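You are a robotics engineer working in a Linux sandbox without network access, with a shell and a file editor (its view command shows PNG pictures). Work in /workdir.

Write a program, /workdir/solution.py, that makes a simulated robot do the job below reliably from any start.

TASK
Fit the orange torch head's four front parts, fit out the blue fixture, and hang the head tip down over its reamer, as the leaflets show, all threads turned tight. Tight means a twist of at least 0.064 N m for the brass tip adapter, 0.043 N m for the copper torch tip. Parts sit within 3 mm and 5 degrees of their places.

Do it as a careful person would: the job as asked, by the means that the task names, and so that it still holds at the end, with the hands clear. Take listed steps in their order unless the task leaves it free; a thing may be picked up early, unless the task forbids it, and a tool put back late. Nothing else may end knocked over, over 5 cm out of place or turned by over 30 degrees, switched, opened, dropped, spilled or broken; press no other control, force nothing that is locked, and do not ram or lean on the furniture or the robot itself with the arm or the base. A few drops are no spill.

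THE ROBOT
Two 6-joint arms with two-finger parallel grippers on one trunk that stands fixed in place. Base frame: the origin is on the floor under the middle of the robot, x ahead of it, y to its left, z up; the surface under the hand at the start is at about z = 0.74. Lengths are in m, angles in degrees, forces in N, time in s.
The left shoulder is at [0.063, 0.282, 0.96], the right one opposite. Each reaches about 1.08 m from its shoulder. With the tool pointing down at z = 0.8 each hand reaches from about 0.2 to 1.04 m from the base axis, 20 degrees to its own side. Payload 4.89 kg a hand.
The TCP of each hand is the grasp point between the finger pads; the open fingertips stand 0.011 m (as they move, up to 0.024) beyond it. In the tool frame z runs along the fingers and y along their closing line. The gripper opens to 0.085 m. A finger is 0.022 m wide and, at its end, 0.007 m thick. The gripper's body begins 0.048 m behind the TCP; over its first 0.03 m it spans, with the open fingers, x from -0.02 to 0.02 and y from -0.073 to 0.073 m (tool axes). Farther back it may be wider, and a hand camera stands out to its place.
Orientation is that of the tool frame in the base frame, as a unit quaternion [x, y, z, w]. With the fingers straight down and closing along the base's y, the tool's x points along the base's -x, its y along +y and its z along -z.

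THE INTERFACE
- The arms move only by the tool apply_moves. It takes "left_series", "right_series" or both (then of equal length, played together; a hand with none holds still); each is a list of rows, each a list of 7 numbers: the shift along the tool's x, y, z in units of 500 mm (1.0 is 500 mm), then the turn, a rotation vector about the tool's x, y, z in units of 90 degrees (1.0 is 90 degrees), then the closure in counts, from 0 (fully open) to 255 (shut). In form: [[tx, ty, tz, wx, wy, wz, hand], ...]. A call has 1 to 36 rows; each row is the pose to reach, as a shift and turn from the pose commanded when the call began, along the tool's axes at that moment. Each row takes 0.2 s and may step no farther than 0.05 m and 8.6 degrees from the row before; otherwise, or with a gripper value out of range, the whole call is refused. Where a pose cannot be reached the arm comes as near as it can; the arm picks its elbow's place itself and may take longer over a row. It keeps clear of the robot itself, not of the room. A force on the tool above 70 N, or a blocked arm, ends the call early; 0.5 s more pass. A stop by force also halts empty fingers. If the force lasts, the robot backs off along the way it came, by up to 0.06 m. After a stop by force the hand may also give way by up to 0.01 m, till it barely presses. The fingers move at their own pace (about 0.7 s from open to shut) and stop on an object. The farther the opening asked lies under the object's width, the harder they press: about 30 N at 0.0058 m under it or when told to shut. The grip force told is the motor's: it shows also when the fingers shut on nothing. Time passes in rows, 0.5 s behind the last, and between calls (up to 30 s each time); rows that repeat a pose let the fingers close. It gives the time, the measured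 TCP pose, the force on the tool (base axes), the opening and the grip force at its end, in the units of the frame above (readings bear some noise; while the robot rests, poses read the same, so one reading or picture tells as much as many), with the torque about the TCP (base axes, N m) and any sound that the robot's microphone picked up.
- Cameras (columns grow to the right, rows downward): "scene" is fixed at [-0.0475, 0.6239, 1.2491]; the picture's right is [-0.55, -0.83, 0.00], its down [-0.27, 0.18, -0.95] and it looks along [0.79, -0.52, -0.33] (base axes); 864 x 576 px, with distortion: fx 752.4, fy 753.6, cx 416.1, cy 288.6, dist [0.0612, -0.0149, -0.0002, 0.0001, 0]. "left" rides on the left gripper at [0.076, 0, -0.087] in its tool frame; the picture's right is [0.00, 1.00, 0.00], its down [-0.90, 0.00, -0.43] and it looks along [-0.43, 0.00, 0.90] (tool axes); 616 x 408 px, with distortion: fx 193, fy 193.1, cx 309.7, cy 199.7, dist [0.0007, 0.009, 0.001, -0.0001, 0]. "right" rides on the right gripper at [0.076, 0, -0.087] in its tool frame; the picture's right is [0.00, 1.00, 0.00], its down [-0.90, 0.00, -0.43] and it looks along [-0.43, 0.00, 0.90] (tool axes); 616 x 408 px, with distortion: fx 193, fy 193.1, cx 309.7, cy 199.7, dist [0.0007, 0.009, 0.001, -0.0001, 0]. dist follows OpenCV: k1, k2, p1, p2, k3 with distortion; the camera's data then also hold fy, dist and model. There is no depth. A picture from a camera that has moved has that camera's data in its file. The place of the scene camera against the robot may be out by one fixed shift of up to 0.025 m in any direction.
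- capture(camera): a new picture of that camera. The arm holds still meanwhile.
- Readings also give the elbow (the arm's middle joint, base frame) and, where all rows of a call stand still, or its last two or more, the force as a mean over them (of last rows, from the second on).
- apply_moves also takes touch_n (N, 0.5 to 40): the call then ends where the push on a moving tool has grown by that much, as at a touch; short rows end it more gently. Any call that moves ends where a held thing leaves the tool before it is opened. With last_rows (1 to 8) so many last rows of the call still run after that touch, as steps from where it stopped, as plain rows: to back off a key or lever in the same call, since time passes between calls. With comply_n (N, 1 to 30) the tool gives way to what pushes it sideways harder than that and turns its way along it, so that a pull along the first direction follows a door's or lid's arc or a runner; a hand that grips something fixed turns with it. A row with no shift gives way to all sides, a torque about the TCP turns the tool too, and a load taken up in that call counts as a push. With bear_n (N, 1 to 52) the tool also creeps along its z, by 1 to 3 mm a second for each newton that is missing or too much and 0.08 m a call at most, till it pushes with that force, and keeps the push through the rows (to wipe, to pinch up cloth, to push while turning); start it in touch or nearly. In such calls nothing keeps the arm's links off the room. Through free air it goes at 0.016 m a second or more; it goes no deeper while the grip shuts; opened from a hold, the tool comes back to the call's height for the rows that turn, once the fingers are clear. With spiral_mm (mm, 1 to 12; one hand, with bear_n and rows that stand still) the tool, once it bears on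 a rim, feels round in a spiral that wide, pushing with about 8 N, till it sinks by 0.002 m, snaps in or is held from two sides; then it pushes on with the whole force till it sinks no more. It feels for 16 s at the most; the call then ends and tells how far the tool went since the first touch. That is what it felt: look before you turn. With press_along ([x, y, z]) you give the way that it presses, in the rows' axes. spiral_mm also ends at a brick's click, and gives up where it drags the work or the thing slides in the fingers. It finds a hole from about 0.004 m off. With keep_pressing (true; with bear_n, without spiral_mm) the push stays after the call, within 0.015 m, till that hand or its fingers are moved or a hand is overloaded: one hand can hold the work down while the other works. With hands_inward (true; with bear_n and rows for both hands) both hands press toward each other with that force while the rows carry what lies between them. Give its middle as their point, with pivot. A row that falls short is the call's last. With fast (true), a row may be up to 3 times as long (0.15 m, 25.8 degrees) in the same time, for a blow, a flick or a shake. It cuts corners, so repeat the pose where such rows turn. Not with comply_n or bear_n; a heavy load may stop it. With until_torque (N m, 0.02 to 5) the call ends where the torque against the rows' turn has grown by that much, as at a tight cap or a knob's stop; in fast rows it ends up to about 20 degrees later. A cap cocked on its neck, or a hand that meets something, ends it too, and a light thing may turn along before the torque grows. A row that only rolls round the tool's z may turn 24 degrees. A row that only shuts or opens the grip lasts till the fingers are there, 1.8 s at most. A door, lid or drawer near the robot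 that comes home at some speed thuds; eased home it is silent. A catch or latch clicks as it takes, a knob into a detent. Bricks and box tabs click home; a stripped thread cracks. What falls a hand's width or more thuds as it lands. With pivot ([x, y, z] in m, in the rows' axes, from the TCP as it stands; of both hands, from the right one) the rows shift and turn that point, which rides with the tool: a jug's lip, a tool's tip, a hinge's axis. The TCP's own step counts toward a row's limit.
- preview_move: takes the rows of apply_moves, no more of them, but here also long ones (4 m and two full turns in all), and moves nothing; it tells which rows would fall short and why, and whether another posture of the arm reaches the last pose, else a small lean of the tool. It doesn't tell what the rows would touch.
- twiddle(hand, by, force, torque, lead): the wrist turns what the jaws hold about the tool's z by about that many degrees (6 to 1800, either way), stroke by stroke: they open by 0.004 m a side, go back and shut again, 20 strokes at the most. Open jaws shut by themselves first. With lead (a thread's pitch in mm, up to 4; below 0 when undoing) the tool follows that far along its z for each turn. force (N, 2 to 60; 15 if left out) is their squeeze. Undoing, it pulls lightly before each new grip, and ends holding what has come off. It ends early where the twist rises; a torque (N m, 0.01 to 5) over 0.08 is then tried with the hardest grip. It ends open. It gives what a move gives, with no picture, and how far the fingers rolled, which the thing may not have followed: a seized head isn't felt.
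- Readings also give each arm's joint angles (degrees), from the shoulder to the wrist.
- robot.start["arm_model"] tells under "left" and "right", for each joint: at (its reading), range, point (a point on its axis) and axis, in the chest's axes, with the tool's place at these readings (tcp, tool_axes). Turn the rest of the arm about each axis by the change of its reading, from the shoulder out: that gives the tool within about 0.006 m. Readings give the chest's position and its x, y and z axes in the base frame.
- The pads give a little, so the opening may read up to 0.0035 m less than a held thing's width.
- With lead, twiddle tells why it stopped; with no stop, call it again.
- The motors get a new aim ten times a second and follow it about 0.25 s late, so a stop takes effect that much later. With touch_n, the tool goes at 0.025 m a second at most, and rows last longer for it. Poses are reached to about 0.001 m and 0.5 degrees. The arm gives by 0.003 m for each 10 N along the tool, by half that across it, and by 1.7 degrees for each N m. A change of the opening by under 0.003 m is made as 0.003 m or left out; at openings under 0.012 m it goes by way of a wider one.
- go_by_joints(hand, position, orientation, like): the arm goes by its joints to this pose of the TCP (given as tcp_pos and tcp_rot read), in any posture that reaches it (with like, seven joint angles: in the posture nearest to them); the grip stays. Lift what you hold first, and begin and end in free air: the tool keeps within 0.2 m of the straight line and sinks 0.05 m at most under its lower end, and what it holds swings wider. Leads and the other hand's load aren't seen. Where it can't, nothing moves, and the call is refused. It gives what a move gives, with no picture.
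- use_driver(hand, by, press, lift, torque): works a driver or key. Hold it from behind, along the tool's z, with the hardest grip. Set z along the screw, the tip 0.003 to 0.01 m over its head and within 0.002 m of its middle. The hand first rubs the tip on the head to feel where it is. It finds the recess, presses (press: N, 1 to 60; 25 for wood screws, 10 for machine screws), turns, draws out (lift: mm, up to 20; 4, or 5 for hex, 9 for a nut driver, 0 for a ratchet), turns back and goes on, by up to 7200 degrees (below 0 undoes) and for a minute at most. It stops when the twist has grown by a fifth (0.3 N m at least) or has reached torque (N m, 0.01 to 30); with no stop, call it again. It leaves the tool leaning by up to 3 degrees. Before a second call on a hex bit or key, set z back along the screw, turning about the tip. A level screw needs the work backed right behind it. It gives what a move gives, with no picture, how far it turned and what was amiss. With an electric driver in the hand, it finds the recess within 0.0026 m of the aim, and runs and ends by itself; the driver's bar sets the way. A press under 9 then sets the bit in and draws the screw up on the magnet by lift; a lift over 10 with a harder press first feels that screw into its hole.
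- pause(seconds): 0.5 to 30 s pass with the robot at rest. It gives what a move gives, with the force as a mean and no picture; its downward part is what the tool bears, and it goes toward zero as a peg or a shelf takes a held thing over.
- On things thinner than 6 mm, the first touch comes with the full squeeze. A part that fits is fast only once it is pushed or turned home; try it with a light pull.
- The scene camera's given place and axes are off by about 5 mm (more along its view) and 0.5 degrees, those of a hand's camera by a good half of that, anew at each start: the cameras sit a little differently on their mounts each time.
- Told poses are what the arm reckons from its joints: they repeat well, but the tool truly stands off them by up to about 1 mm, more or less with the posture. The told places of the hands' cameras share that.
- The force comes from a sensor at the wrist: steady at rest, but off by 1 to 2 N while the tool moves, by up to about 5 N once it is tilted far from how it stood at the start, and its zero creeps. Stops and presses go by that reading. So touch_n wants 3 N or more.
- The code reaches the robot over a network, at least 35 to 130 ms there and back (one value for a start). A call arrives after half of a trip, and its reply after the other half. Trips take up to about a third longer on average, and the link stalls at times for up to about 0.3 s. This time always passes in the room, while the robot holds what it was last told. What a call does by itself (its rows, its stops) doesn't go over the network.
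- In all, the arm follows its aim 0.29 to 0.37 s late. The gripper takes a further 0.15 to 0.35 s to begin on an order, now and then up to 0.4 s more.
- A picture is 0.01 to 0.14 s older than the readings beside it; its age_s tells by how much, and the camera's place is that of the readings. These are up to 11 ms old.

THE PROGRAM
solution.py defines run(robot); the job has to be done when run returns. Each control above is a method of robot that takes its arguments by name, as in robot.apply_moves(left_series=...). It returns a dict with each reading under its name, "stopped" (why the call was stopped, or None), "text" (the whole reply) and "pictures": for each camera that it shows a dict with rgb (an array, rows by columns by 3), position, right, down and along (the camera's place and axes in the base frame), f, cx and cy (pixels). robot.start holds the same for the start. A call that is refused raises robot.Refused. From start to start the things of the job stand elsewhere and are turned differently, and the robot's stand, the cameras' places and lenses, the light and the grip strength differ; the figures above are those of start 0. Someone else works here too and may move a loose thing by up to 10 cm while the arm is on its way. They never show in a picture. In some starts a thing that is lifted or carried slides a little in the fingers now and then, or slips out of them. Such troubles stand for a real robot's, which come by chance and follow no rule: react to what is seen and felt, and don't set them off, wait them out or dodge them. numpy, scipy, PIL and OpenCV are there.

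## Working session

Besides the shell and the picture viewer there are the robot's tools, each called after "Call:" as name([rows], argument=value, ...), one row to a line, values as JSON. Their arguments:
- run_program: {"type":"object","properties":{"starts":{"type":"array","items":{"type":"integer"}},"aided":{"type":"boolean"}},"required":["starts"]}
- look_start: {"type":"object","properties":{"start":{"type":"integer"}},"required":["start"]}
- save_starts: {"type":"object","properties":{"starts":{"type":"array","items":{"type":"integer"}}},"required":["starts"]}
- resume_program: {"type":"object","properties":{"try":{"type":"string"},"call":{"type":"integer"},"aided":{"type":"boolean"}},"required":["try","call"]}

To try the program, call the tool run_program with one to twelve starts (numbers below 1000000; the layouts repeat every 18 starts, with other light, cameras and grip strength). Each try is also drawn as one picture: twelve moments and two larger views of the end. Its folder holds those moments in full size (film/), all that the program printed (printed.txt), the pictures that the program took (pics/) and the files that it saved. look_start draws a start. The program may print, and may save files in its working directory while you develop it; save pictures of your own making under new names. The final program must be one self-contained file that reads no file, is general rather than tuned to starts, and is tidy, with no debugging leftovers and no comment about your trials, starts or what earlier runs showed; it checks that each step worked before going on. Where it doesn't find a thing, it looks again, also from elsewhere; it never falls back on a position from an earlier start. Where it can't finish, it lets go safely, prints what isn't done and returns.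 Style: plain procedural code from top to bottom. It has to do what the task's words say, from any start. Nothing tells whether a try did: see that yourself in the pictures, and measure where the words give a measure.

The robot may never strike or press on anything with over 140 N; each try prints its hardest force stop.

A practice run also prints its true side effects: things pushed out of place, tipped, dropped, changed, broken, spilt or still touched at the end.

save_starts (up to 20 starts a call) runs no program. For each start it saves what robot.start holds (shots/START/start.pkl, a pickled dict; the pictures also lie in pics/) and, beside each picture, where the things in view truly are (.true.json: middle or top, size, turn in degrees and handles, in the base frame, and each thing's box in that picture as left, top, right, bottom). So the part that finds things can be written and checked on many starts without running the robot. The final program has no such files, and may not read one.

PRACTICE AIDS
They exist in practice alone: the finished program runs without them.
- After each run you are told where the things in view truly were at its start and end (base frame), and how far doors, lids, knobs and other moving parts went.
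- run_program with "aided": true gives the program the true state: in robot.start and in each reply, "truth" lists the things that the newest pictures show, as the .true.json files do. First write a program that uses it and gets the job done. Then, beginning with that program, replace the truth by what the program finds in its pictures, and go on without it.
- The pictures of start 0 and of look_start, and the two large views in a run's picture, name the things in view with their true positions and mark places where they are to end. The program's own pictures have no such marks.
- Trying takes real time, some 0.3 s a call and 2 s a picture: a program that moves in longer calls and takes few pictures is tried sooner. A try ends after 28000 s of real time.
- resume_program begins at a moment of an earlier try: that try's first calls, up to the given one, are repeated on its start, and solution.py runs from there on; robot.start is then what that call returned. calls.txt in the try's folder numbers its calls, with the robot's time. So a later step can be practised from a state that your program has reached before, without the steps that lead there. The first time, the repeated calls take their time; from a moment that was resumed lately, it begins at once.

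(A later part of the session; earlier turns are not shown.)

```bash
cd /workdir; cat src/f_*.py src/g_*.py
```

```text
# ---------------------------------------------------------------- looking round

STATIONS = [(-120, -300), (-120, -550), (130, -550), (130, -300), (-120, 30), (-120, 270), (130, 270), (130, 30)]
EASIEST_FIRST = [*HEAVY, "spatter cup", "flask", "rest", "nozzle", "reserve", "spray cup", "reamer", "diffuser", "adapter", "tip"]


def look(robot, hand):
    return make_view(hand, robot.capture(camera=hand)["pictures"][hand])


def viewpoint(hand, spot, distance, yaw, pitch):
    """A free pose, as near to the wanted one as may be, from which the hand's camera sees the spot."""
    changes = [(farther, swerve, lean) for farther in (0, 0.03, 0.06, 0.1, 0.15, 0.2, 0.3)
               for swerve in (0, 25, -25, 50, -50) for lean in (0, 15, -15, 30, -30, 45)]
    solids = obstacles()
    for farther, swerve, lean in sorted(changes, key=lambda c: c[0] / 0.03 + abs(c[1]) / 25 + abs(c[2]) / 15):
        away = distance + farther
        tool = pose(spot, tool_axes(yaw + swerve, pitch + lean)) @ pose([0.18 * away, 0, -away] - arms[hand]["mount"][:3, 3])
        if gaps_at(hand, tool, travelling_balls(None), solids).min() > 0.02 and not mishaps_near(hand, tool):
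            return tool
    return None


def look_at(robot, spot, distance, yaw=0, pitch=0, hand=None):
    """Go and take a picture of a spot; the list is empty if the hand cannot get there."""
    hand = hand or HANDS[int(spot[1] < -0.05)]
    tool = viewpoint(hand, spot, distance, yaw, pitch)
    if tool is None or way_to(hand, tool) is None:
        return []
    try:
        travel(robot, hand, tool, 0.014)
    except Stuck:
        return []
    return [look(robot, hand)]


def look_round(robot, spot, distance, pitch=10):
    return [view for yaw in (-100, 0, 100) for view in look_at(robot, spot, distance, yaw, pitch)]


def look_over(robot, places, distance, yaw=0, pitch=0):
    """Pictures of places on the table, given in mm in the fixture's frame."""
    return [view for place in places
            for view in look_at(robot, into_base(world["fixture"], np.r_[place, 0] * MM), distance, yaw, pitch)]


def table_solid(top):
    return world["fixture"] @ pose([0.1, 0, top - 0.2]), np.array([0.36, 1.0, 0.2])


def locate_fixture(robot):
    """Find the fixture and the leaflets from high above; returns the pictures taken."""
    world["fixture"] = pose([0.5, 0, TABLE])
    world["furniture"] = [table_solid(0.27)]
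    views = [make_view(hand, robot.start["pictures"][hand]) for hand in HANDS]
    for hand in HANDS:
        shift_by(robot, hand, UP * max(0, parking_pose(hand)[2, 3] - tool_pose(hand)[2, 3]), 0.04)
    frame = find_fixture(views)
    for place in ((100, 50), (100, -200), (-50, 250), (300, 0)):
        if frame is None:
            views += look_over(robot, [place], 0.42)
            frame = find_fixture(views)
    if frame is None:
        raise Trouble("the blue fixture is nowhere to be seen")
    world["fixture"] = frame
    world["furniture"] = [table_solid(0.27)]
    views += look_over(robot, [(50, 200), (50, -50), (50, -300), (50, -520)], 0.42, pitch=10)
    world["leaflets"] = [solid for frame in find_leaflets(views) for solid in leaflet_solids(frame)]
    return views


def calibrate(robot, hand):
    """Learn from the fixture how the hand's camera truly sits; returns the fixture's pose as this hand has it, and the pictures."""
    spot = into_base(world["fixture"], [0, -0.12 if hand == "left" else -0.17, 0.02])
    views = []
    for stations in (((100, -10), (0, 10), (-100, -10)), ((-50, -20), (50, -20), (140, 0))):
        views += [view for yaw, pitch in stations for view in look_at(robot, spot, 0.25, yaw, pitch, hand)]
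        arms[hand]["correction"] = np.eye(4)
        frame, share = fit_fixture(hand, views, world["fixture"], (8, 8, 6, 5, 4, 3, 2, 1.5, 1.5, 1.5))
        if share > 0.5:
            break
    return frame, views


def easiest_first():
    return sorted(world["parts"], key=lambda part: EASIEST_FIRST.index(part["kind"]))


def survey(robot):
    """Find the fixture, the leaflets and all parts that are in sight."""
    views = locate_fixture(robot)
    bare = [unexplained(view, world["leaflets"]) for view in views]
    tall = [world["fixture"] @ pose(UP * PLATE[4] * MM)] + search(bare, "head", spots_in(WORKPLACE)[::3], False, [])[:1]
    world["furniture"] = [table_solid(0.125)] + world["leaflets"] + [solid for frame in tall for solid in solids_of("head", frame)]
    views += look_over(robot, STATIONS[:4], 0.26)
    right_frame, right_views = calibrate(robot, "right")
    world["fixture"], left_views = calibrate(robot, "left")
    middle = np.array(STUD) * MM
    arms["right"]["offset"] = into_base(world["fixture"], middle) - into_base(right_frame, middle)
    views += right_views + left_views + look_over(robot, STATIONS[4:], 0.26)
    world["furniture"] = [table_solid(0)] + world["leaflets"] + fixture_solids(world["fixture"])
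    doubtful = []
    for part in easiest_first():
        found = sightings(views, part, WORKPLACE)
        if found and found[0][1] > 0.12:
            part["frame"] = found[0][0]
        if not (found and found[0][1] > SURE and tilt_of(found[0][0]) < 20):
            doubtful.append((part, found))
    for part, found in doubtful:
        inspect(robot, part, found)


def inspect(robot, part, found):
    """Look closely at the places where a part may be, till it is there; tells whether it was."""
    kind, passable = part["kind"], PASSABLE.get(part["kind"], 0.3)
    for pitch, least in ((15, 0.4 * passable), (-15, passable)):
        for guess in [frame for frame, score in found[:3] if score > least]:
            part["frame"], middle = guess, middle_of(kind, guess)
            views = look_round(robot, middle, 0.13 + 0.5 * length_of(kind), pitch)
            for frame, score in sightings(views, part, area_round(middle, 25 + 0.4 * length_of(kind) / MM), thorough=True)[:1]:
                if score > passable:
                    turned_right = {"tip": tip_turned_right, "reserve": reserve_turned_right}
                    part["frame"] = turned_right[kind](views, frame) if kind in turned_right and lying(frame) else frame
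                    return True
    part["frame"] = None
    return False


def check_neighbours(view, part):
    """Forget the places of loose parts that a picture ought to show but does not."""
    eye = camera_of(view)[:3, 3]
    for one in world["parts"]:
        if one is not part and one["frame"] is not None and not one["seated"]:
            points = into_base(one["frame"], skin_of(one["kind"])[0])
            if math.dist(points.mean(0), eye) < 0.3 and blocked(eye, points, obstacles(one)).mean() < 0.3:
                rest = unexplained(view, part_solids(one))
                if in_the_open(rest, project(rest, points)).mean() > 0.9 and resting_fit([rest], one["kind"], one["frame"])[1] < GONE:
                    lose(one, points.mean(0))


def found_in(robot, part, views, area, thorough):
    """Search fresh views for a part, and for others that have gone astray; tells whether it was there."""
    for view in views:
        check_neighbours(view, part)
    for one in easiest_first():
        if one["frame"] is None and (one is part or one["last"] is not None):
            inspect(robot, one, sightings(views, one, area, thorough))
    return part["frame"] is not None


def find_again(robot, part):
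    """Search for a part round where it last was, then all over the table, twice; the hand keeps above its height.

    Every third search begins with the whole table, in case something else near that place has been mistaken for the part.
    """
    distance = max(0.26, 0.16 + length_of(part["kind"]))
    part["searches"] += 1
    if part["last"] is not None and part["searches"] % 3:
        spot = np.r_[part["last"][:2], TABLE]
        if found_in(robot, part, look_round(robot, spot, distance, 0), area_round(spot, 0.8 * distance / MM), True):
            return
    for yaw in (0, 90):
        views = look_over(robot, STATIONS, distance, yaw) + look_over(robot, [(0, 130), (0, -130), (0, -400)], distance, -90)
        if found_in(robot, part, views, WORKPLACE, yaw > 0):
            return
    raise Lost("the %s is nowhere to be seen" % part["kind"])


# ---------------------------------------------------------------- choosing grasps

# Where the pads take a part from above: its width there and the heights on its axis, the better one first (mm).
GRIPS = {"head": (52, 76, 90), "torch": (52, 76, 90), "adapter": (12, 18, 28), "diffuser": (20, 13, 21), "tip": (10, 18.5, 24),
         "nozzle": (27, 36, 48), "reserve": (27, 36, 48), "reamer": (13.5, 32.5, 35.5), "rest": (52, 103, 111),
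         "spray cup": (34, 20, 24.5), "flask": (38, 55, 63), "spatter cup": (50, 26, 33)}
# The same from the side, and for a part that stands on its head.
SIDE_GRIPS = {"head": (52, 76, 69, 88, 47, 97), "torch": (52, 78, 86, 70, 94, 47), "adapter": (12, 16, 25, 7, 34, -2),
              "diffuser": (20, 11, 18, 4, 25, -3), "tip": (10, 15, 20.5, 9.5, 26, 4), "nozzle": (27, 36, 46, 24, 54, 12),
              "reserve": (27, 36, 46, 24, 54, 12), "reamer": (24.5, 19, 23.5, 14.5, 28, 10), "rest": (52, 100, 110, 92, 119, 12),
              "spray cup": (34, 22, 26, 18, 30), "flask": (38, 42, 56, 26, 66, 10), "spatter cup": (50, 26, 33, 19, 40, 12)}
HEADSTAND_GRIPS = {**SIDE_GRIPS, "spray cup": (22, 1.5, 0), "spatter cup": (50, 8, 15, 1), "rest": (52, 12, 100, 92)}
# How far the tool may lean from a part's axis when it takes the part to its seat, and when it sets it down on the table.
SEATING_LEANS = {"head": (45, 55, 38), "torch": (-90, -75, -105, -60)}
STANDING_LEANS = (0, -20, 20, -30, 30, -45, 45, -60, 60, -75, -90)
LAYING_LEANS = (-90, 90, -60, 60, -120, 120, -135, 135, -150, 150, -40, 40, 180)
SLANTS = (0, 18, -18, 32, -32)
# After how many degrees of spin a part's shape repeats.
PERIODS = {"head": 60, "spatter cup": 180}
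# How much wider than the part the fingers may open, and the drawback of each choice.
ROOMS = {0.007: 2.8, 0.012: 1.0, 0.02: 0.0}
HOVER = 0.03
LIFT = 0.035
LEEWAY = 0.012


def grasp_on(kind, frame, tool, width, to_stand):
    """A grasp, given in the part's frame, moved so that the fingers keep off the ground; returns it in the base frame."""
    fingers = finger_balls(width)
    tool = frame @ shifted(tool, UP * to_stand * max(0, 0.0035 - lowest(tool, fingers)))
    upward = np.cross(tool[:3, 1], frame[:3, 2]) if lying(frame) else UP
    return shifted(tool, upward * max(0, lowest(frame, hull_of(kind)) + 0.002 - lowest(tool, fingers)) / upward[2])


def girths(kind, grip, width):
    """A part's widths at each millimetre of its axis that lies between the pads."""
    heights = np.arange(0.5, length_of(kind) / MM)
    x, _, z = into_base(grip, heights[:, None] * UP * MM).T
    return 2 * MM * radii_of(kind, heights[(abs(x) < 0.011) & (abs(z + 0.019 - fingertip(width)) < 0.018)])


def grasps_across(kind, frame, leans, to_stand, slanted=False):
    """All grasps across a part with these leans from its axis, each as its drawback, the tool's pose and the width.

    Slanted ones come from aside and use the very fingertips, for a part that lies against something.
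    """
    for lean in leans:
        size, *heights = (HEADSTAND_GRIPS if tilt_of(frame) > 150 else SIDE_GRIPS if lean else GRIPS)[kind]
        asides = [0] if 0 < abs(lean) < 110 or kind in THREADS else [0, 0.006, -0.006]
        if lying(frame):
            spins = np.degrees(np.arctan2(frame[2, 1], frame[2, 0])) + 180 * (lean > 0) + np.array(SLANTS if slanted else [0])
        else:
            spins = range(0, 360, 90 if kind == "spatter cup" else 15)
        for spin, (rank, height), aside in itertools.product(spins, enumerate(heights), asides):
            width = (size - 2 * CUP_STRETCH * round(np.sin(np.radians(spin)) ** 2) * (kind == "spatter cup")) * MM
            beyond = 0.0035 if slanted else max(0.008, width / 4)
            tool = pose(UP * height * MM, tool_axes(spin, lean)) @ pose([aside, 0, beyond - fingertip(width)])
            tool = grasp_on(kind, frame, tool, width, to_stand)
            firm = kind == "spatter cup" or np.sum(girths(kind, inverse(tool) @ frame, width) > 0.88 * width) >= 4
            if firm and tool[2, 2] < 0.3 and gaps(placed(tool, body_balls(width)), solids_of(kind, frame)).min() > -0.002:
                yield lean ** 2 / 1500 + 1.5 * ((rank + 1) // 2) ** 2 + 3 * bool(aside), tool, width


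def grasps_endwise(kind, frame):
    """All grasps on the two ends of a lying part."""
    yaw = angle_about(UP, EY, frame[:3, 2] * [1, 1, 0])
    fingers = finger_balls(length_of(kind))
    for about, aside in itertools.product((0, 180), (0, 0.008, -0.008)):
        tool = pose(middle_of(kind, frame), tool_axes(yaw + about)) @ pose(EX * aside)
        yield 3 * bool(aside), shifted(tool, UP * (lowest(frame, hull_of(kind)) + 0.002 - lowest(tool, fingers))), length_of(kind)


def backed(tool, distance):
    return tool @ pose(-UP * distance)


def standoff(kind, grip):
    """How far the tool has to draw back along its fingers to be well clear of a part."""
    return max(0.05, 0.05 - into_base(grip, UP * length_of(kind))[2] if grip[2, 2] < -0.85 else 0.03 + GRIPS[kind][0] * MM)


def awkwardness(hand, part, frame, grip, widths, way_up):
    """How cramped and how far out it is for the hand at a grasp, behind it and above it; infinite if it cannot be there."""
    tool, way_back, solids = frame @ inverse(grip), standoff(part["kind"], grip), obstacles(part)
    least, mishaps = ROOMY, 0
    for there in (tool, backed(tool, way_back), shifted(tool, UP * way_up), backed(tool, way_back / 2), shifted(tool, UP * way_up / 3)):
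        least = np.minimum(least, gaps_at(hand, there, hand_balls(*widths), solids))
        mishaps = max(mishaps, mishaps_near(hand, there))
        if least.min() < 0.001 or mishaps > 1:
            return np.inf
    joints = joints_for(hand, tool)
    stretch = math.dist(backed(tool, arms[hand]["tool_length"])[:3, 3], arms[hand]["points"][1])
    return (np.sum(np.maximum(0.012 / least - 1, 0)) + 8 * max(0, stretch - 0.65) + abs(joints[5]) / 180
            + abs(abs(joints[4]) - 90) / 90 + 20 * mishaps)


def best_goal(part, grasp, frames, way_up):
    """Which of these poses of a held part suits the hand best; None if none will do."""
    widths = grasp["width"], grasp["width"] + LEEWAY
    costs = [awkwardness(grasp["hand"], part, frame, grasp["grip"], widths, way_up) for frame in frames]
    return frames[int(np.argmin(costs))] if min(costs, default=np.inf) < np.inf else None


def seat_of(part):
    return world["fixture"] @ pose(part["seat"], turn(EX, 180 * (part["kind"] == "torch")))


def hover_over(goal, part, grip, at_seat):
    """The tool's pose from which a held part is lowered to its goal."""
    return shifted(goal, UP * (HOVER + at_seat * part["depth"])) @ inverse(grip)


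def seat_goal(part, grasp):
    """The pose in which a held part is best put on its seat."""
    frames = [spun(seat_of(part), spin) for spin in range(0, 360, PERIODS.get(part["kind"], 15))]
    return best_goal(part, grasp, frames, part["depth"] + HOVER)


def free_spots(part):
    """The most open places on the table, other than the part's own, from where it can best go on to its seat."""
    spots = into_base(world["fixture"], level_grid(np.arange(-190, 200, 15), np.arange(-600, 350, 15), 0).reshape(-1, 3) * MM)
    room = np.min([distance_to(solid, spots + UP * height) for solid in obstacles(part)[1:] for height in (0.01, 0.06)], 0)
    merits = np.minimum(room, 0.09) - 0.12 * np.linalg.norm(spots[:, :2] - [0.55, 0], axis=1) - (room < 0.04)
    merits -= 0.5 * (spots[:, 1] * np.sign(seat_of(part)[1, 3]) < -0.2)
    origin = part["last"] if part["frame"] is None else middle_of(part["kind"], part["frame"])
    merits -= 0.1 * (np.linalg.norm((spots - origin)[:, :2], axis=1) < 0.03)
    chosen = []
    for _ in range(5):
        chosen.append(spots[merits.argmax()])
        merits[np.linalg.norm(spots - chosen[-1], axis=1) < 0.08] = -np.inf
    return np.array(chosen)


def table_frames(kind, grip, pitch, spot):
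    """The poses of a held part that rests on a spot of the table while the tool leans by pitch."""
    frames = [pose(axes=tool_axes(yaw, pitch) @ grip[:3, :3]) for yaw in range(0, 360, 20)]
    return [shifted(frame, spot - np.r_[middle_of(kind, frame)[:2], lowest(frame, hull_of(kind))]) for frame in frames]


def table_goal(part, grasp, standing, spots):
    """Where to set a held part down: upright, or else lying with its top toward the robot; None if there is no such place."""
    kind, grip = part["kind"], grasp["grip"]
    lean = np.degrees(np.arctan2(-grip[0, 2], -grip[2, 2]))
    pitch = lean if standing else lean - np.sign(lean) * LYING_TILTS.get(kind, [90])[0]
    if abs(grip[1, 2]) > 0.5 or abs(lean) > 170:
        pitch = 0
    for spot in spots:
        frames = [frame for frame in table_frames(kind, grip, pitch, spot) if (not lying(frame) or frame[0, 2] < -0.3)
                  and gaps(placed(frame, hull_of(kind)), obstacles(part)[1:]).min() > 0.015]
        goal = best_goal(part, grasp, frames, 0.04)
        if goal is not None:
            return goal
    return None


def best_first(part, candidates):
    """The possible ones among some grasps, for either hand, from the best to the worst."""
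    kind, frame = part["kind"], part["frame"]
    rated = []
    waiting = [(drawback + angle_between(tool[:3, 2], -UP) ** 2 / 1500 + 0.3 * (hand == "right"), hand, inverse(tool) @ frame, width)
               for drawback, tool, width in candidates for hand in HANDS]
    for drawback, hand, grip, width in sorted(waiting, key=lambda one: one[0]):
        while rated and rated[0]["cost"] < drawback + 0.7:
            yield rated.pop(0)
        costs = {}
        for room, penalty in ROOMS.items():
            if np.inf not in costs:
                costs[awkwardness(hand, part, frame, grip, (width, min(width + room, WIDEST)), LIFT) + penalty] = room
        if min(costs) < np.inf:
            rated.append({"cost": drawback + min(costs), "kind": kind, "hand": hand, "grip": grip, "width": width, "room": costs[min(costs)]})
            rated.sort(key=lambda grasp: grasp["cost"])
    yield from rated


def choose_grasp(part, for_seat):
    """How to take a part: so that it can go to its seat if possible, else so that it can be stood up, or at least laid, elsewhere."""
    kind, frame, spots = part["kind"], part["frame"], free_spots(part)
    choices = [("seat", grasps_across(kind, frame, SEATING_LEANS.get(kind, (0,)) if for_seat else (), True)),
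               ("stand", grasps_across(kind, frame, STANDING_LEANS, True)), ("lay", grasps_across(kind, frame, LAYING_LEANS, False))]
    if lying(frame) and length_of(kind) < WIDEST - LEEWAY:
        choices.append(("lay", grasps_endwise(kind, frame)))
    if lying(frame) and kind != "spatter cup":
        choices.append(("lay", grasps_across(kind, frame, LAYING_LEANS, False, slanted=True)))
    for purpose, candidates in choices:
        hopeless = []
        for grasp in best_first(part, candidates):
            hand, grip = grasp["hand"], grasp["grip"]
            if any(hand == one["hand"] and np.allclose(grip[:, 2:], one["grip"][:, 2:], atol=1e-4) for one in hopeless):
                continue
            goal = seat_goal(part, grasp) if purpose == "seat" else table_goal(part, grasp, purpose == "stand", spots)
            if goal is None:
                hopeless += [grasp] * (kind not in PERIODS)
            elif find_way(hand, shifted(frame, UP * LIFT) @ inverse(grip), hover_over(goal, part, grip, purpose == "seat"),
                          obstacles(part), grasp):
                return dict(grasp, purpose=purpose)
    return None
```

```bash
cd /workdir; cat src/c_*.py; cat dev/harness.py dev/load.py
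```

```text
# ---------------------------------------------------------------- pictures

SCATTER = np.vstack([np.zeros(6), np.random.default_rng(0).normal(size=(2500, 6))])


def make_view(hand, picture):
    """A hand camera's picture, freed of the lens's distortion, with a mask of what the hand itself does not hide."""
    lens = np.array([[picture["f"], 0, picture["cx"]], [0, picture.get("fy", picture["f"]), picture["cy"]], [0, 0, 1]])
    rgb = np.asarray(picture["rgb"], np.float32)
    layers = cv2.undistort(np.dstack([rgb, np.ones_like(rgb[..., 0])]), lens, np.array(picture.get("dist", [0.0] * 5)))
    view = {"hand": hand, "told": told_camera(picture), "lens": lens,
            "smooth": cv2.GaussianBlur(layers[..., :3], (0, 0), 0.65),
            "free": ndimage.binary_erosion(layers[..., 3] > 0.99, iterations=4).astype(np.uint8)}
    view["free"][int(lens[1, 2] + 0.61 * lens[1, 1]):] = 0
    width = latest[hand + "_width"]
    balls = np.vstack([finger_balls(width), body_balls(width)])
    mount = arms[hand]["mount"] @ arms[hand]["correction"]
    depths = into_frame(mount, balls[:, :3])[:, 2]
    for pixel, depth, radius in zip(project(view, balls[:, :3], mount), depths, balls[:, 3]):
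        if depth > 0.03:
            cv2.circle(view["free"], np.round(pixel).astype(int).tolist(), int(lens[0, 0] * (radius + 0.002) / depth) + 1, 0, -1)
    return view


def camera_of(view):
    arm = arms[view["hand"]]
    return shifted(view["told"], arm["offset"]) @ arm["correction"]


def project(view, points, camera=None):
    """Pixels of points in the base frame; those behind the camera land far off the picture."""
    matrix = view["lens"] @ inverse(camera_of(view) if camera is None else camera)[:3]
    rays = cv2.transform(points.reshape(1, -1, 3), matrix).reshape(points.shape) if points.size else points
    return rays[..., :2] / np.maximum(rays[..., 2:], 1e-5)


def sample(image, pixels):
    """Values of an image between its pixels; zero outside it."""
    count = pixels.size // 2
    padded = np.zeros((count // 256 + 1, 256, 2), np.float32)
    padded.reshape(-1, 2)[:count] = pixels.reshape(-1, 2)
    values = cv2.remap(image, padded, None, cv2.INTER_LINEAR)
    return values.reshape(-1, *image.shape[2:])[:count].reshape(*pixels.shape[:-1], *image.shape[2:])


def blocked(eye, points, solids):
    """Which points are hidden from the eye behind one of the solids."""
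    hidden = np.zeros(len(points), bool)
    for frame, half in solids:
        start = into_frame(frame, points)
        ray = into_frame(frame, eye) - start + 1e-9
        slabs = slice(2, 3) if len(half) == 2 else slice(0, 3)
        size = half[-1:] if len(half) == 2 else half
        ends = np.sort([(-size - start[:, slabs]) / ray[:, slabs], (size - start[:, slabs]) / ray[:, slabs]], axis=0)
        enter, leave = ends[0].max(1), ends[1].min(1)
        if len(half) == 2:
            a, b = np.sum(ray[:, :2] ** 2, 1), np.sum(ray[:, :2] * start[:, :2], 1)
            root = np.sqrt(np.maximum(b * b - a * (np.sum(start[:, :2] ** 2, 1) - half[0] ** 2), 0))
            enter, leave = np.maximum(enter, (-b - root) / a), np.minimum(leave, (-b + root) / a)
        hidden |= (np.minimum(leave, 1) - np.maximum(enter, 0)) * np.linalg.norm(ray, axis=1) > 0.002
    return hidden


def edge_pixels(view, frame, edges):
    """Where a model's edges lie in the picture, and the directions square to them, to their right."""
    pixels = project(view, into_base(frame, edges[:, :3]))
    along = unit(project(view, into_base(frame, edges[:, :3] + 1e-4 * edges[:, 3:6])) - pixels)
    return pixels, np.c_[-along[:, 1], along[:, 0]]


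def contrasts_across(view, pixels, normals, reach, darker_right=False):
    """Offsets in quarter pixels across each model edge, and the picture's contrast at each."""
    offsets = np.arange(-reach - 0.5, reach + 0.51, 0.25)
    line = pixels[:, None] + normals[:, None] * offsets[:, None]
    aside = normals[:, None, ::-1] * [1, -1]
    colours = sum(sample(view["smooth"], line + k * aside) for k in (-1, 0, 1)) / 3
    steps = ndimage.gaussian_filter1d(colours[:, :-4] - colours[:, 4:], 1.2, axis=1, mode="nearest")
    return offsets[2:-2], steps[..., 0] if darker_right else np.linalg.norm(steps, axis=2) / np.sqrt(3)


def find_edges(view, pixels, normals, reach, darker_right=False):
    """The offset in pixels to the clearest edge across each model edge, and that edge's contrast."""
    offsets, contrast = contrasts_across(view, pixels, normals, reach, darker_right)
    peaks = (contrast[:, 1:-1] >= contrast[:, :-2]) & (contrast[:, 1:-1] > contrast[:, 2:])
    merit = peaks * np.sqrt(np.maximum(contrast[:, 1:-1], 0)) * np.exp(-0.5 * (offsets[1:-1] / reach) ** 2)
    rows, best = np.arange(len(pixels)), merit.argmax(1) + 1
    before, at, after = (contrast[rows, best + k] for k in (-1, 0, 1))
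    between = np.clip(0.5 * (before - after) / np.minimum(before - 2 * at + after, -1e-6), -1, 1)
    return offsets[best] + 0.25 * between, at * (merit.max(1) > 0)


def in_the_open(view, pixels):
    return sample(view["free"], pixels) > 0


def slopes(function, count):
    """A function's value at zero and its derivatives there."""
    value = function(np.zeros(count))
    return value, np.stack([(function(step) - value) / 1e-5 for step in 1e-5 * np.eye(count)], -1)


def fit_fixture(hand, views, frame, reaches, cover=(), calibrate=True):
    """Fit the fixture's pose, and with it the camera's true seat on the hand; returns the pose and the share of edges met."""
    leeway = np.array([0.02, 0.02, 1e-5, 1e-5, 1e-5, 0.1] + ([0.003] * 3 + [0.007] * 3 if calibrate else [1e-6] * 6))
    first, share = frame, 0.0
    for reach in reaches:
        drift = np.r_[difference(first, frame), difference(np.eye(4), arms[hand]["correction"]) * calibrate]
        normal, right = np.diag(leeway ** -2.0), -drift / leeway ** 2
        met = []
        for view in views:
            camera = camera_of(view)
            pixels, normals = edge_pixels(view, frame, FIXTURE_EDGES)
            seen = in_the_open(view, pixels) & ~blocked(camera[:3, 3], into_base(frame, FIXTURE_EDGES[:, :3]),
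                                                        [box_solid(frame, *BLOCK), *cover])
            if seen.sum() < 10:
                continue
            points, normals = FIXTURE_EDGES[seen, :3], normals[seen]
            offsets, contrast = find_edges(view, pixels[seen], normals, reach, darker_right=True)
            _, slope = slopes(lambda change: np.sum(normals * project(
                view, into_base(nudged(frame, change[:6]), points), nudged(camera, change[6:])), 1), 12)
            weights = (contrast > 5) / (1 + (offsets / (0.2 * reach)) ** 2)
            normal += slope.T @ (slope * weights[:, None])
            right += slope.T @ (offsets * weights)
            met.extend((contrast > 5) & (abs(offsets) < 0.8))
        change = np.linalg.solve(normal, right)
        frame = nudged(frame, change[:6])
        arms[hand]["correction"] = nudged(arms[hand]["correction"], change[6:])
        share = np.mean(met) if met else 0.0
    return frame, share


def visible_outline(view, kind, frame, cover):
    """The part's edges that this view shows."""
    eye = camera_of(view)[:3, 3]
    edges = outline(kind, into_frame(frame, eye))
    points = into_base(frame, edges[:, :3])
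    return edges[in_the_open(view, project(view, points)) & ~blocked(eye, points, cover)]


def votes_for(view, pixels, normals, offsets):
    """How much edge the picture shows for each row of offsets across the model's edges."""
    reach = min(np.ceil(np.percentile(abs(offsets[:200]), 99)) + 1, 30)
    _, contrast = contrasts_across(view, pixels, normals, reach)
    crest = (contrast / (ndimage.maximum_filter1d(contrast, 13, axis=1) + 0.1)) ** 3 * contrast / (contrast + 5)
    columns = np.clip(np.round(4 * (offsets + reach)), 0, contrast.shape[1] - 1).astype(int)
    return crest[np.arange(len(pixels)), columns].sum(1)


def fit_part(views, kind, frame, leeway, cover=(), pivot=None):
    """Move a part's model onto its edges in the views.

    Leeway tells how far it may be off along (m) and about (rad) the pivot's axes, by default those
    of the base at the part's middle. Returns the pose and the share of edges met.
    """
    if pivot is None:
        pivot = pose(middle_of(kind, frame))
    seat, change, share = inverse(pivot) @ frame, np.zeros(6), 0.0
    stiffness = np.maximum(leeway, 1e-6) ** -2.0
    for scatter, reach in ((1, 0), (0.3, 0), (0, 2), (0, 1.5), (0, 1.5)):
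        guesses = scatter * SCATTER * leeway
        votes = -0.5 * (change + guesses) ** 2 @ stiffness
        normal, right, met = np.diag(stiffness), -stiffness * change, []
        probes = [nudged(pivot, change + step) @ seat for step in 1e-5 * np.eye(6)]
        for view in views:
            edges = visible_outline(view, kind, frame, cover)
            if len(edges) < 6:
                continue
            pixels, normals = edge_pixels(view, frame, edges)
            moved = project(view, np.array([into_base(probe, edges[:, :3]) for probe in probes]))
            slope = np.sum((moved - pixels) * normals, 2).T / 1e-5
            if scatter:
                votes += votes_for(view, pixels, normals, guesses @ slope.T)
                continue
            offsets, contrast = find_edges(view, pixels, normals, reach)
            weights = contrast ** 2 / (contrast ** 2 + 64) / (1 + (offsets / (0.3 * reach)) ** 2)
            normal += slope.T @ (slope * weights[:, None])
            right += slope.T @ (offsets * weights)
            met.extend(contrast ** 2 / (contrast ** 2 + 9) / (1 + (offsets / 0.7) ** 4))
        change = change + (guesses[votes.argmax()] if scatter else np.linalg.solve(normal, right))
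        frame = nudged(pivot, change) @ seat
        share = np.mean(met) if met else 0.0
    return frame, share

# ======== DEV HARNESS ========
import pickle, copy, time, builtins, traceback, glob
np.set_printoptions(suppress=True, linewidth=200, precision=4)
LOG=open('log.txt','w'); T0=time.time()
def log(*a): builtins.print(*a,file=LOG,flush=True)
def print(*a): builtins.print(*[str(x)[:110] for x in a],'#%d'%N[0]); log('PRINT',*a)
N=[0]; STATES={}; META={}; TRUTH=[]
KIND={'reamer':'reamer','head rest':'rest','small oil flask':'flask','yellow spatter cup':'spatter cup','silver reserve nozzle':'reserve','orange torch head':'head','brass spray cup':'spray cup','brass tip adapter':'adapter','white gas diffuser':'diffuser','copper torch tip':'tip','copper torch nozzle':'nozzle'}
class Proxy:
    def __init__(s,r): s.r=r; s.start=r.start; s.Refused=r.Refused
    def __getattr__(s,name):
        def call(**k):
            try: r=getattr(s.r,name)(**k)
            except s.Refused as e: log('   REFUSED',name,e); raise
            N[0]+=1
            if name=='capture':
                h=k['camera']; TRUTH[:]=r.get('truth') or []
                META[N[0]]={'hand':h,'latest':{a:b for a,b in latest.items() if a not in('pictures','arm_model','truth')},'truth':list(TRUTH),'state':copy.deepcopy((arms,world))}
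                log('   #%d capture %s'%(N[0],h)); return r
            h=k.get('hand') or ('right' if 'right_series' in k else 'left')
            ex=[l for l in r['text'].split('\n') if not l.startswith(('left_','right_','chest','time_s','left joints','right joints'))]
            ex=' | '.join(l.replace('the force on the tool changed by as much as was asked','TOUCH').split('; the commanded pose')[0][:200] for l in ex)
            o={a:b for a,b in k.items() if not a.endswith('series') and a!='hand'}
            log('   #%d t%.0f %s%s %s n%d %s F%s w%.1f g%.0f %s'%(N[0],r['time_s'],'' if name=='apply_moves' else name,o or '',h[0],len(k.get(h+'_series',[])),r[h+'_tcp_pos'],r[h+'_contact_force'],r[h+'_width']*1000,r[h+'_grasp_force'],ex))
            return r
        return call
def mm(v): return (np.asarray(v)*1000).round(1)
def where(kind,F):
    if F is None: return 'None'
    c=middle_of('head' if kind=='torch' else kind,F); s='%s tilt %.1f az %.0f'%(mm(c),tilt_of(F),np.degrees(np.arctan2(F[1,2],F[0,2])))
    ts=[t for t in TRUTH if KIND.get(t['name'])==kind.replace('torch','head')]
    if ts:
        t=min(ts,key=lambda t:np.linalg.norm(t['centre']-c)); s+=' ERR %s true tilt %s'%(mm(c-t['centre']),t['tilt'])
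    return s
def save(): pickle.dump((STATES,META),open('states.pkl','wb'))
def wrap(name,before=None,after=None):
    f=globals()[name]
    def g(*a,**k):
        if before: before(*a,**k)
        t=time.process_time(); r=f(*a,**k)
        if after: after(r,*a,**k)
        if name in('sightings','choose_grasp','find_way','table_goal') and time.process_time()-t>10: log('  SLOW',name,round(time.process_time()-t))
        return r
    globals()[name]=g
def mark(robot,part):
    STATES[N[0]]=copy.deepcopy((arms,world,{a:b for a,b in latest.items() if a not in('pictures','truth')})); save(); log('MARK',part['kind'],N[0],'real %d'%(time.time()-T0))
LAST={}
def gripstr(G): return '%s lean %.1f side %.1f'%(mm(G[:3,3]),np.degrees(np.arctan2(-G[0,2],-G[2,2])),np.degrees(np.arcsin(np.clip(G[1,2],-1,1))))
wrap('fit',mark)
wrap('fit_part',None,lambda r,*a,**k:LAST.setdefault('fits',[]).append(r))
wrap('resting_fit',None,lambda r,v,kind,F,slack=0:slack==0.0025 and log('  pregrasp',kind,'like %.2f'%r[1],'moved',mm(r[0][:3,3]-F[:3,3]),where(kind,r[0])))
wrap('fit_fixture',None,lambda r,h,v,F,*a,**k:log('  fixture',h,len(v),'share %.2f'%r[1],mm(r[0][:3,3]),'yaw %.2f'%np.degrees(r[0][1,0]),mm(difference(np.eye(4),arms[h]['correction'])) if k.get('calibrate',True) else ''))
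wrap('sightings',None,lambda r,v,p,*a,**k:log('  sight',p['kind'],len(v),'; '.join('%.2f %s'%(s,where(p['kind'],F).split(' ERR')[0]) for F,s in r[:2])))
wrap('inspect',None,lambda r,rb,p,f:log('  inspected',p['kind'],r,where(p['kind'],p['frame'])))
wrap('choose_grasp',None,lambda r,p,f:log('  NOGRASP',p['kind']) if r is None else log('  grasp',p['kind'],r['purpose'],r['hand'],'cost %.1f room %s'%(r['cost'],r['room']),gripstr(r['grip'])))
wrap('check_grip',lambda v,p,**k:LAST.update(g=p['grip'],fits=[]),lambda r,v,p,**k:log('  inhand',p['kind'],gripstr(LAST['g']),'->',gripstr(p['grip']),'shares %.2f %.2f'%(LAST['fits'][0][1],max(f[1] for f in LAST['fits'][1:])),where(p['kind'],held_frame(p['hand']))))
wrap('seat_in_view',None,lambda r,v,p:log('  seat',p['kind'],mm(r-seat_of(p)[:3,3]),'share %.2f'%LAST['fits'][-1][1]))
wrap('feel_in',lambda rb,p,s,n:LAST.update(seat=s,part=p),lambda r,rb,p,s,n:LAST.pop('seat'))
wrap('lower',None,lambda r,rb,h,*a:'seat' in LAST and arms[h]['load'] and log('  peck',LAST['part']['kind'],mm(lower_end(LAST['part']['kind'],held_frame(h))-lower_end(LAST['part']['kind'],LAST['seat']))))
wrap('check_seat',None,lambda r,rb,p:log('  seated',p['kind'],'share %.2f'%LAST['fits'][-1][1],mm(p['frame'][:3,3]-seat_of(p)[:3,3]),where(p['kind'],p['frame'])))
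wrap('check_neighbours',lambda v,p:LAST.update(n=[q['frame'] is None for q in world['parts']]),lambda r,v,p:[log('  GONE',q['kind']) for q,w in zip(world['parts'],LAST['n']) if q['frame'] is None and not w])
real_run=run
def run(robot):
    global prepare,survey
    if RESUME:
        a,w,l=pickle.load(open('/workdir/runs/%s/states.pkl'%RESUME[0],'rb'))[0][RESUME[1]]
        arms.update(a); world.update(w); latest.update(l); N[0]=RESUME[1]
        for p,(kind,seat,depth,home,step,push) in zip(world['steps'],JOB): p.update(push=push,seat=np.array(seat)*MM,depth=depth*MM,home=home*MM,step=step*MM)
        prepare=survey=lambda r:None
    try: real_run(Proxy(robot))
    except Exception: log(traceback.format_exc()); builtins.print(traceback.format_exc()[-600:])
    finally: save(); log('END real %d'%(time.time()-T0))
import glob
for f in sorted(glob.glob('/workdir/src/*.py')): exec(compile(open(f).read(),f,'exec'))
exec(open('/workdir/dev/vlib.py').read())
```

```bash
cd /workdir; cat src/e_*.py
```

```text
# ---------------------------------------------------------------- finding things

WORKPLACE = (-245, 300, -720, 420)
SURE = 0.45
GONE = 0.13
PASSABLE = {"tip": 0.15, "adapter": 0.2, "reamer": 0.24}


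def level_grid(xs, ys, z):
    return np.stack([*np.meshgrid(xs, ys, indexing="ij"), np.full((len(xs), len(ys)), z)], -1)


def guess_fixture(views):
    """Where a plate with its block covers the most blue; returns that pose and the share of blue there."""
    step = 0.005
    xs, ys = np.arange(0.1, 1.2, step), np.arange(-0.9, 0.9, step)
    maps = []
    for *_, top in (PLATE, BLOCK):
        blue, seen = 0.2, 0.4
        for view in views:
            red, green, bluish = np.moveaxis(view["smooth"], -1, 0)
            pixels = project(view, level_grid(xs, ys, TABLE + top * MM))
            free = in_the_open(view, pixels)
            blue = blue + free * sample(((bluish > 1.8 * red + 25) & (bluish > 1.4 * green)).astype(np.float32), pixels)
            seen = seen + free
        maps.append((blue / seen).astype(np.float32))
    around = level_grid(np.arange(-72, 73) * step, np.arange(-72, 73) * step, 0)
    best, best_share = None, 0.0
    for yaw in np.arange(-90, 90, 2.0):
        x, y, _ = np.moveaxis(around @ turn(UP, yaw) / MM, -1, 0)
        masks = [((x > x0) & (x < x1) & (y > y0) & (y < y1)).astype(np.float32) for x0, x1, y0, y1, _ in (PLATE, BLOCK)]
        shares = sum(cv2.filter2D(blue, -1, mask) for blue, mask in zip(maps, masks)) / np.sum(masks)
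        i, j = np.unravel_index(shares.argmax(), shares.shape)
        if shares[i, j] > best_share:
            best, best_share = pose([xs[i], ys[j], TABLE], turn(UP, yaw)), shares[i, j]
    return best, best_share


def find_fixture(views):
    """The fixture's pose, or None if the views do not show it well."""
    guess, _ = guess_fixture(views)
    about = guess @ pose([0, (PLATE[2] + PLATE[3]) * MM, 0], turn(UP, 180))
    (_, chance), (frame, share) = sorted((fit_fixture(HANDS[0], views, start, (8, 8, 6, 5, 4, 3, 2, 2), calibrate=False)
                                          for start in (guess, about)), key=lambda fit: fit[1])
    return frame if share > max(0.24, 1.4 * chance) else None


def add_clues(view):
    """Give a view maps of its edges' directions and of the parts' colours; the first of those colours marks the edges."""
    if "edges" in view:
        return
    free = view["free"] > 0
    down, across = np.gradient(cv2.GaussianBlur(view["smooth"], (0, 0), 0.6), axis=(0, 1))
    power = (across ** 2 + down ** 2).mean(2)
    view["edges"] = np.dstack([(across ** 2 - down ** 2).mean(2), (2 * across * down).mean(2)]) / (power[..., None] + 16)
    tints = -np.diff(np.log(view["smooth"] + 10), axis=2)
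    tints -= arms[view["hand"]].setdefault("cast", np.median(tints[free], 0))
    hue = np.degrees(np.arctan2(tints[..., 1], tints[..., 0]))
    vivid = np.clip(np.linalg.norm(tints, axis=2) / 0.14 - 0.9, 0, 1)
    light = view["smooth"].max(2)
    dark = np.clip(3.6 - 5 * light / np.percentile(light[free], 60), 0, 1) * (1 - 0.7 * vivid)
    shades = [dark] + [vivid * np.clip(2.2 - abs(hue - own) / 10, 0, 1) for own in HUES.values()]
    view["colours"] = np.uint8(255 * np.dstack([power > 14, *shades]))


@functools.cache
def cage(*half):
    """Points round a solid of these half sizes."""
    ring = circle((0, 0, 0), half[0] / MM + 1, 16) if len(half) == 2 else polygon(oblong((0, 0, 0), half[0] / MM, half[1] / MM), 30)
    return np.vstack([ring[:, :3] + side * half[-1] * UP for side in (-1, 0, 1)])


def unexplained(view, solids):
    """A copy of the view in which the pixels that these solids account for are left out."""
    add_clues(view)
    free, camera = view["free"].copy(), camera_of(view)
    for frame, half in solids:
        points = into_base(frame, cage(*half))
        points = points[into_frame(camera, points)[:, 2] > 0.01]
        if len(points):
            cv2.fillConvexPoly(free, cv2.convexHull(np.round(project(view, points, camera)).astype(np.int32)), 0)
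    return dict(view, free=free, distances={})


def distances_to(view, colour):
    """A map of the distance, in quarter pixels, to the nearest pixel of a colour."""
    if colour not in view["distances"]:
        marked = (view["colours"][..., colour_number(colour)] > 127) * view["free"]
        view["distances"][colour] = cv2.convertScaleAbs(np.minimum(cv2.distanceTransform(1 - marked, cv2.DIST_L2, 3), 63), alpha=4)
    return view["distances"][colour]


def edge_match(view, frame, edges, shifts):
    """For each shift of a model: the sum of the picture's edges along the model's own, and how many are in sight."""
    across, down = edge_pixels(view, frame, edges)[1].T
    pixels = project(view, np.float32(into_base(frame, edges[:, :3])) + np.float32(shifts[:, None]))
    clues, seen = sample(view["edges"], pixels), in_the_open(view, pixels)
    return np.array([(seen * clues[..., 0]) @ (across ** 2 - down ** 2) + (seen * clues[..., 1]) @ (2 * across * down), seen.sum(1)])


def best_leaflet(views, frames, shifts):
    found = []
    for frame in frames:
        total, seen = sum(edge_match(view, frame, LEAFLET_EDGES, shifts) for view in views)
        scores = total / (seen + 20)
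        found.append((scores.max(), shifted(frame, shifts[scores.argmax()])))
    return max(found, key=lambda one: one[0])


def find_leaflets(views):
    """The poses of the two leaflets' stands behind the fixture."""
    views = [unexplained(view, fixture_solids(world["fixture"])) for view in views]
    blurred = [dict(view, edges=cv2.GaussianBlur(view["edges"], (0, 0), 1.5)) for view in views]
    wide = level_grid(np.arange(-0.14, 0.15, 0.008), np.arange(-0.05, 0.05, 0.01), 0).reshape(-1, 3)
    near = level_grid(np.arange(-0.008, 0.009, 0.002), np.arange(-0.008, 0.009, 0.002), 0).reshape(-1, 3)
    found = []
    for y in np.arange(-0.8, 0.6, 0.1):
        _, frame = best_leaflet(blurred, [world["fixture"] @ pose([0.22, y, 0], turn(UP, yaw)) for yaw in range(-36, 37, 3)], wide)
        found.append(best_leaflet(views, [frame @ pose(axes=turn(UP, yaw)) for yaw in np.arange(-2, 2.1, 0.5)], near))
    found.sort(key=lambda one: -one[0])
    first = found[0][1]
    return [first, next(frame for _, frame in found if np.linalg.norm(frame[:3, 3] - first[:3, 3]) > 0.38)]


def likeness(views, kind, frame, shifts=np.zeros((1, 3))):
    """For each shift of a part's pose, how well the views show its outline and its colours there, up to 1."""
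    edge, seen, colour, coloured = np.zeros(len(shifts)), 12.0, 0.3, 0.3
    skin, numbers = skin_of(kind)
    for view in views:
        add_clues(view)
        eye = into_frame(frame, camera_of(view)[:3, 3])
        edges = np.vstack([outline(kind, eye)] + ([streaks(kind, eye)] if kind in STREAKED and lying(frame) else []))
        edges = edges[::1 + (len(shifts) > 1) * len(edges) // 70]
        total, count = edge_match(view, frame, edges, shifts)
        edge, seen = edge + total, seen + 0.85 * count + 0.15 * len(edges)
        if numbers.any():
            shown = np.flatnonzero(unshaded(kind, skin, eye) & (numbers > 0))
            shown = shown[::1 + len(shown) // 16]
            pixels = project(view, into_base(frame, skin[shown] * [0.7, 0.7, 1]) + shifts[:, None])
            tints, free = sample(view["colours"], pixels)[:, np.arange(len(shown)), numbers[shown]], in_the_open(view, pixels)
            colour, coloured = colour + (tints / 255 * free).sum(1), coloured + free.sum(1)
    return edge / seen * (0.2 + 0.8 * np.minimum(colour / coloured / 0.7, 1))


def views_of(views, kind, frame, count):
    """The views that show most of the part from nearest."""
    points = into_base(frame, skin_of(kind)[0][::3])
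    merits = [np.mean(in_the_open(view, project(view, points))) ** 2 / np.linalg.norm(camera_of(view)[:3, 3] - points.mean(0))
              for view in views]
    return [views[k] for k in np.argsort(merits)[::-1][:count] if merits[k] > 0.3]


def plausible(views, kind, height, points):
    """Which points look, in most views, as if the part's axis passed through them at this height of the part."""
    _, _, radius, _, colour, _ = next(section for section in SECTIONS[kind] if section[1] > height)
    agree, seen = np.zeros((2, len(points)))
    for view in views if len(points) else ():
        pixels = project(view, points)
        local = into_frame(camera_of(view), points)
        weights = in_the_open(view, pixels) / np.sum(local ** 2, 1) ** 2
        apart = sample(distances_to(view, colour), pixels) / 4 * local[:, 2] / view["lens"][0, 0]
        agree += weights * (apart < radius * MM * (0.5 if colour_number(colour) else 1))
        seen += weights
    return agree > 0.55 * seen + 10


def attitudes(kind, fallen):
    """The ways that a part can rest on a level surface, as frames with the part's first mark over the origin."""
    period = {"spatter cup": 180}.get(kind, 1)
    if fallen:
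        yaws = np.arange(0, 360, np.clip(0.6 / length_of(kind), 4, 15))
        turns = [turn(UP, yaw) @ turn(EX, tilt) @ turn(UP, spin)
                 for yaw in yaws for tilt in LYING_TILTS.get(kind, [90]) for spin in range(0, period, 90)]
        turns += [turn(UP, spin) @ turn(EX, 180) for spin in range(0, period, 6) if kind not in ("head", "torch", "tip", "adapter", "diffuser")]
    else:
        turns = [turn(UP, spin) for spin in range(0, period, 6)]
    return [pose([*-axes[:2, 2] * MARKS[kind][0] * MM, -np.min(rims_of(kind)[:, :3] @ axes[2])], axes) for axes in turns]


def search(views, kind, spots, fallen, solids):
    """The likeliest poses of a part that rests on one of the spots, clear of the solids."""
    first, *others = MARKS[kind]
    found, hopeful, nearest = [], {}, {}
    for frame in attitudes(kind, fallen):
        level = round(into_base(frame, first * MM * UP)[2], 3)
        if level not in hopeful:
            hopeful[level] = spots[plausible(views, kind, first, spots + level * UP)]
        left = hopeful[level]
        for height in others:
            left = left[plausible(views, kind, height, left + into_base(frame, height * MM * UP))]
        for solid in solids if len(left) else ():
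            left = left[distance_to(solid, left + middle_of(kind, frame)) > 0.002]
        tiles = np.floor(left[:, :2] / 0.05) @ [1000, 1]
        for tile in np.unique(tiles):
            group = left[tiles == tile]
            there = shifted(frame, group.mean(0))
            if tile not in nearest:
                nearest[tile] = views_of(views, kind, there, 3)
            scores = likeness(nearest[tile], kind, there, group - group.mean(0))
            found.append((scores.max(), shifted(frame, group[scores.argmax()])))
    return [frame for _, frame in sorted(found, key=lambda one: -one[0])]


def resting_fit(views, kind, frame, slack=0.002):
    """Fit a part that keeps resting as it does; returns its pose and its likeness."""
    near = views_of(views, kind, frame, 4)
    swivel = 0.25 if tilt_of(frame) < 20 and kind in THREADS else min(0.2, 2 * slack / length_of(kind))
    frame, _ = fit_part(near, kind, frame, [slack, slack, 0.0004, 0, 0, swivel])
    return frame, likeness(near, kind, frame)[0]


def spots_in(area):
    """A fine grid on the table and on the fixture's level faces; the area is given in the fixture's frame."""
    spots = level_grid(np.arange(max(area[0], WORKPLACE[0]), area[1], 2.5), np.arange(area[2], area[3], 2.5), 0.0).reshape(-1, 3)
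    x, y, _ = spots.T
    for x0, x1, y0, y1, top in (PLATE, BLOCK, TRAY):
        spots[(x > x0) & (x < x1) & (y > y0) & (y < y1), 2] = top
    return into_base(world["fixture"], spots * MM)


def area_round(point, reach):
    x, y, _ = into_frame(world["fixture"], point) / MM
    return x - reach, x + reach, y - reach, y + reach


def sightings(views, part, area, thorough=False):
    """The likeliest poses of a part in an area, well apart from each other, each with its likeness."""
    kind, spots = part["kind"], spots_in(area)
    others, fixture = world["leaflets"] + part_solids(part), fixture_solids(world["fixture"])
    views = [unexplained(view, others) for view in views]
    found = []
    if kind in SOCKETS:
        found.append(resting_fit(views, kind, world["fixture"] @ pose(np.array(SOCKETS[kind]) * MM), 0.0007))
    walls = [wall for box in (PLATE, BLOCK, TRAY) for wall in walls_of(world["fixture"], *box)]
    views = [unexplained(view, walls + fixture[3:] if thorough else fixture) for view in views]
    for fallen in (False, True):
        if max([0] + [score for _, score in found]) < SURE:
            found += [resting_fit(views, kind, frame) for frame in search(views, kind, spots, fallen, others + fixture)[:6 + 8 * thorough]]
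    distinct = []
    for frame, score in sorted(found, key=lambda one: -one[1] - 0.03 * (tilt_of(one[0]) < 20)):
        if all(math.dist(middle_of(kind, frame), middle_of(kind, kept)) > 0.025 for kept, _ in distinct):
            distinct.append((frame, score))
    return distinct


def end_for_end(kind, frame):
    return frame @ pose(UP * length_of(kind), turn(EY, 180))


def tip_turned_right(views, frame):
    """A lying tip's pose, end for end if the width of the copper along it fits better that way."""
    heights, across = np.arange(-5, 34.1, 0.25), np.arange(-8, 8.1, 0.25)
    knots = np.array([(z, radius * (1 + 0.015 * flats)) for z0, z1, r0, r1, _, flats in SECTIONS["tip"]
                      for z, radius in ((z0, r0), (z1, r1))])
    profile = np.float32(ndimage.gaussian_filter1d(np.interp(heights[10:-10], *knots.T, 0, 0), 3))
    votes = np.zeros(2)
    for view in views:
        sideways = unit(np.cross(frame[:3, 2], camera_of(view)[:3, 3] - frame[:3, 3]))
        points = frame[:3, 3] + (heights[:, None, None] * frame[:3, 2] + across[:, None] * sideways) * MM
        widths = np.float32((np.log(sample(view["smooth"], project(view, points)) + 10) @ [1, 0, -1]).sum(1))
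        votes += [1 / (1.003 - cv2.matchTemplate(widths, model, cv2.TM_CCOEFF_NORMED).max()) for model in (profile, profile[::-1])]
    return frame if votes[0] > votes[1] else end_for_end("tip", frame)


def reserve_turned_right(views, frame):
    """A lying reserve nozzle's pose, set so that its two dark grooves are near its foot."""
    heights, rated = np.arange(5, 27, 0.25), []
    for way in (frame, end_for_end("reserve", frame)):
        dips = 0
        for view in views:
            x, y, _ = into_frame(way, camera_of(view)[:3, 3])
            angles = np.arctan2(y, x) + np.linspace(-0.9, 0.9, 25)
            points = (13.4 * np.c_[np.cos(angles), np.sin(angles), 0 * angles] + heights[:, None, None] * UP) * MM
            pixels = project(view, into_base(way, points))
            light = np.log(sample(view["smooth"], pixels).mean(2) + 20)
            dips += np.clip(np.minimum(light[:-12], light[12:]) - light[6:-6], 0, 0.1) * in_the_open(view, pixels[6:-6])
        pairs = np.minimum(dips[:-12], dips[12:]).sum(1)
        rated.append((pairs.max(), way @ pose(UP * (heights[12 + pairs.argmax()] - GROOVES) * MM)))
    return max(rated, key=lambda one: one[0])[1]


def head_spun_right(views, frame):
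    """The head's pose, spun so that the corners of its foot lie under the bright screws of its red ring."""
    angles = np.radians(np.arange(0, 360, 0.5))
    spokes = np.c_[np.cos(angles), np.sin(angles), 0 * angles]
    points = (27.5 * spokes + np.arange(21, 25.1, 0.5)[:, None, None] * UP) * MM
    total = 0
    for view in views:
        pixels = project(view, into_base(frame, points))
        red, green, _ = np.moveaxis(sample(view["smooth"], pixels) + 5, -1, 0)
        facing = np.sum(spokes * unit(into_frame(frame, camera_of(view)[:3, 3]) - points), -1)
        total += np.sum(np.clip(3 * green / red - 1.5, 0, 1) * np.clip(facing - 0.45, 0, 1) * in_the_open(view, pixels) * np.exp(6j * angles))
    return spun(frame, np.degrees(np.angle(total)) / 6)
```

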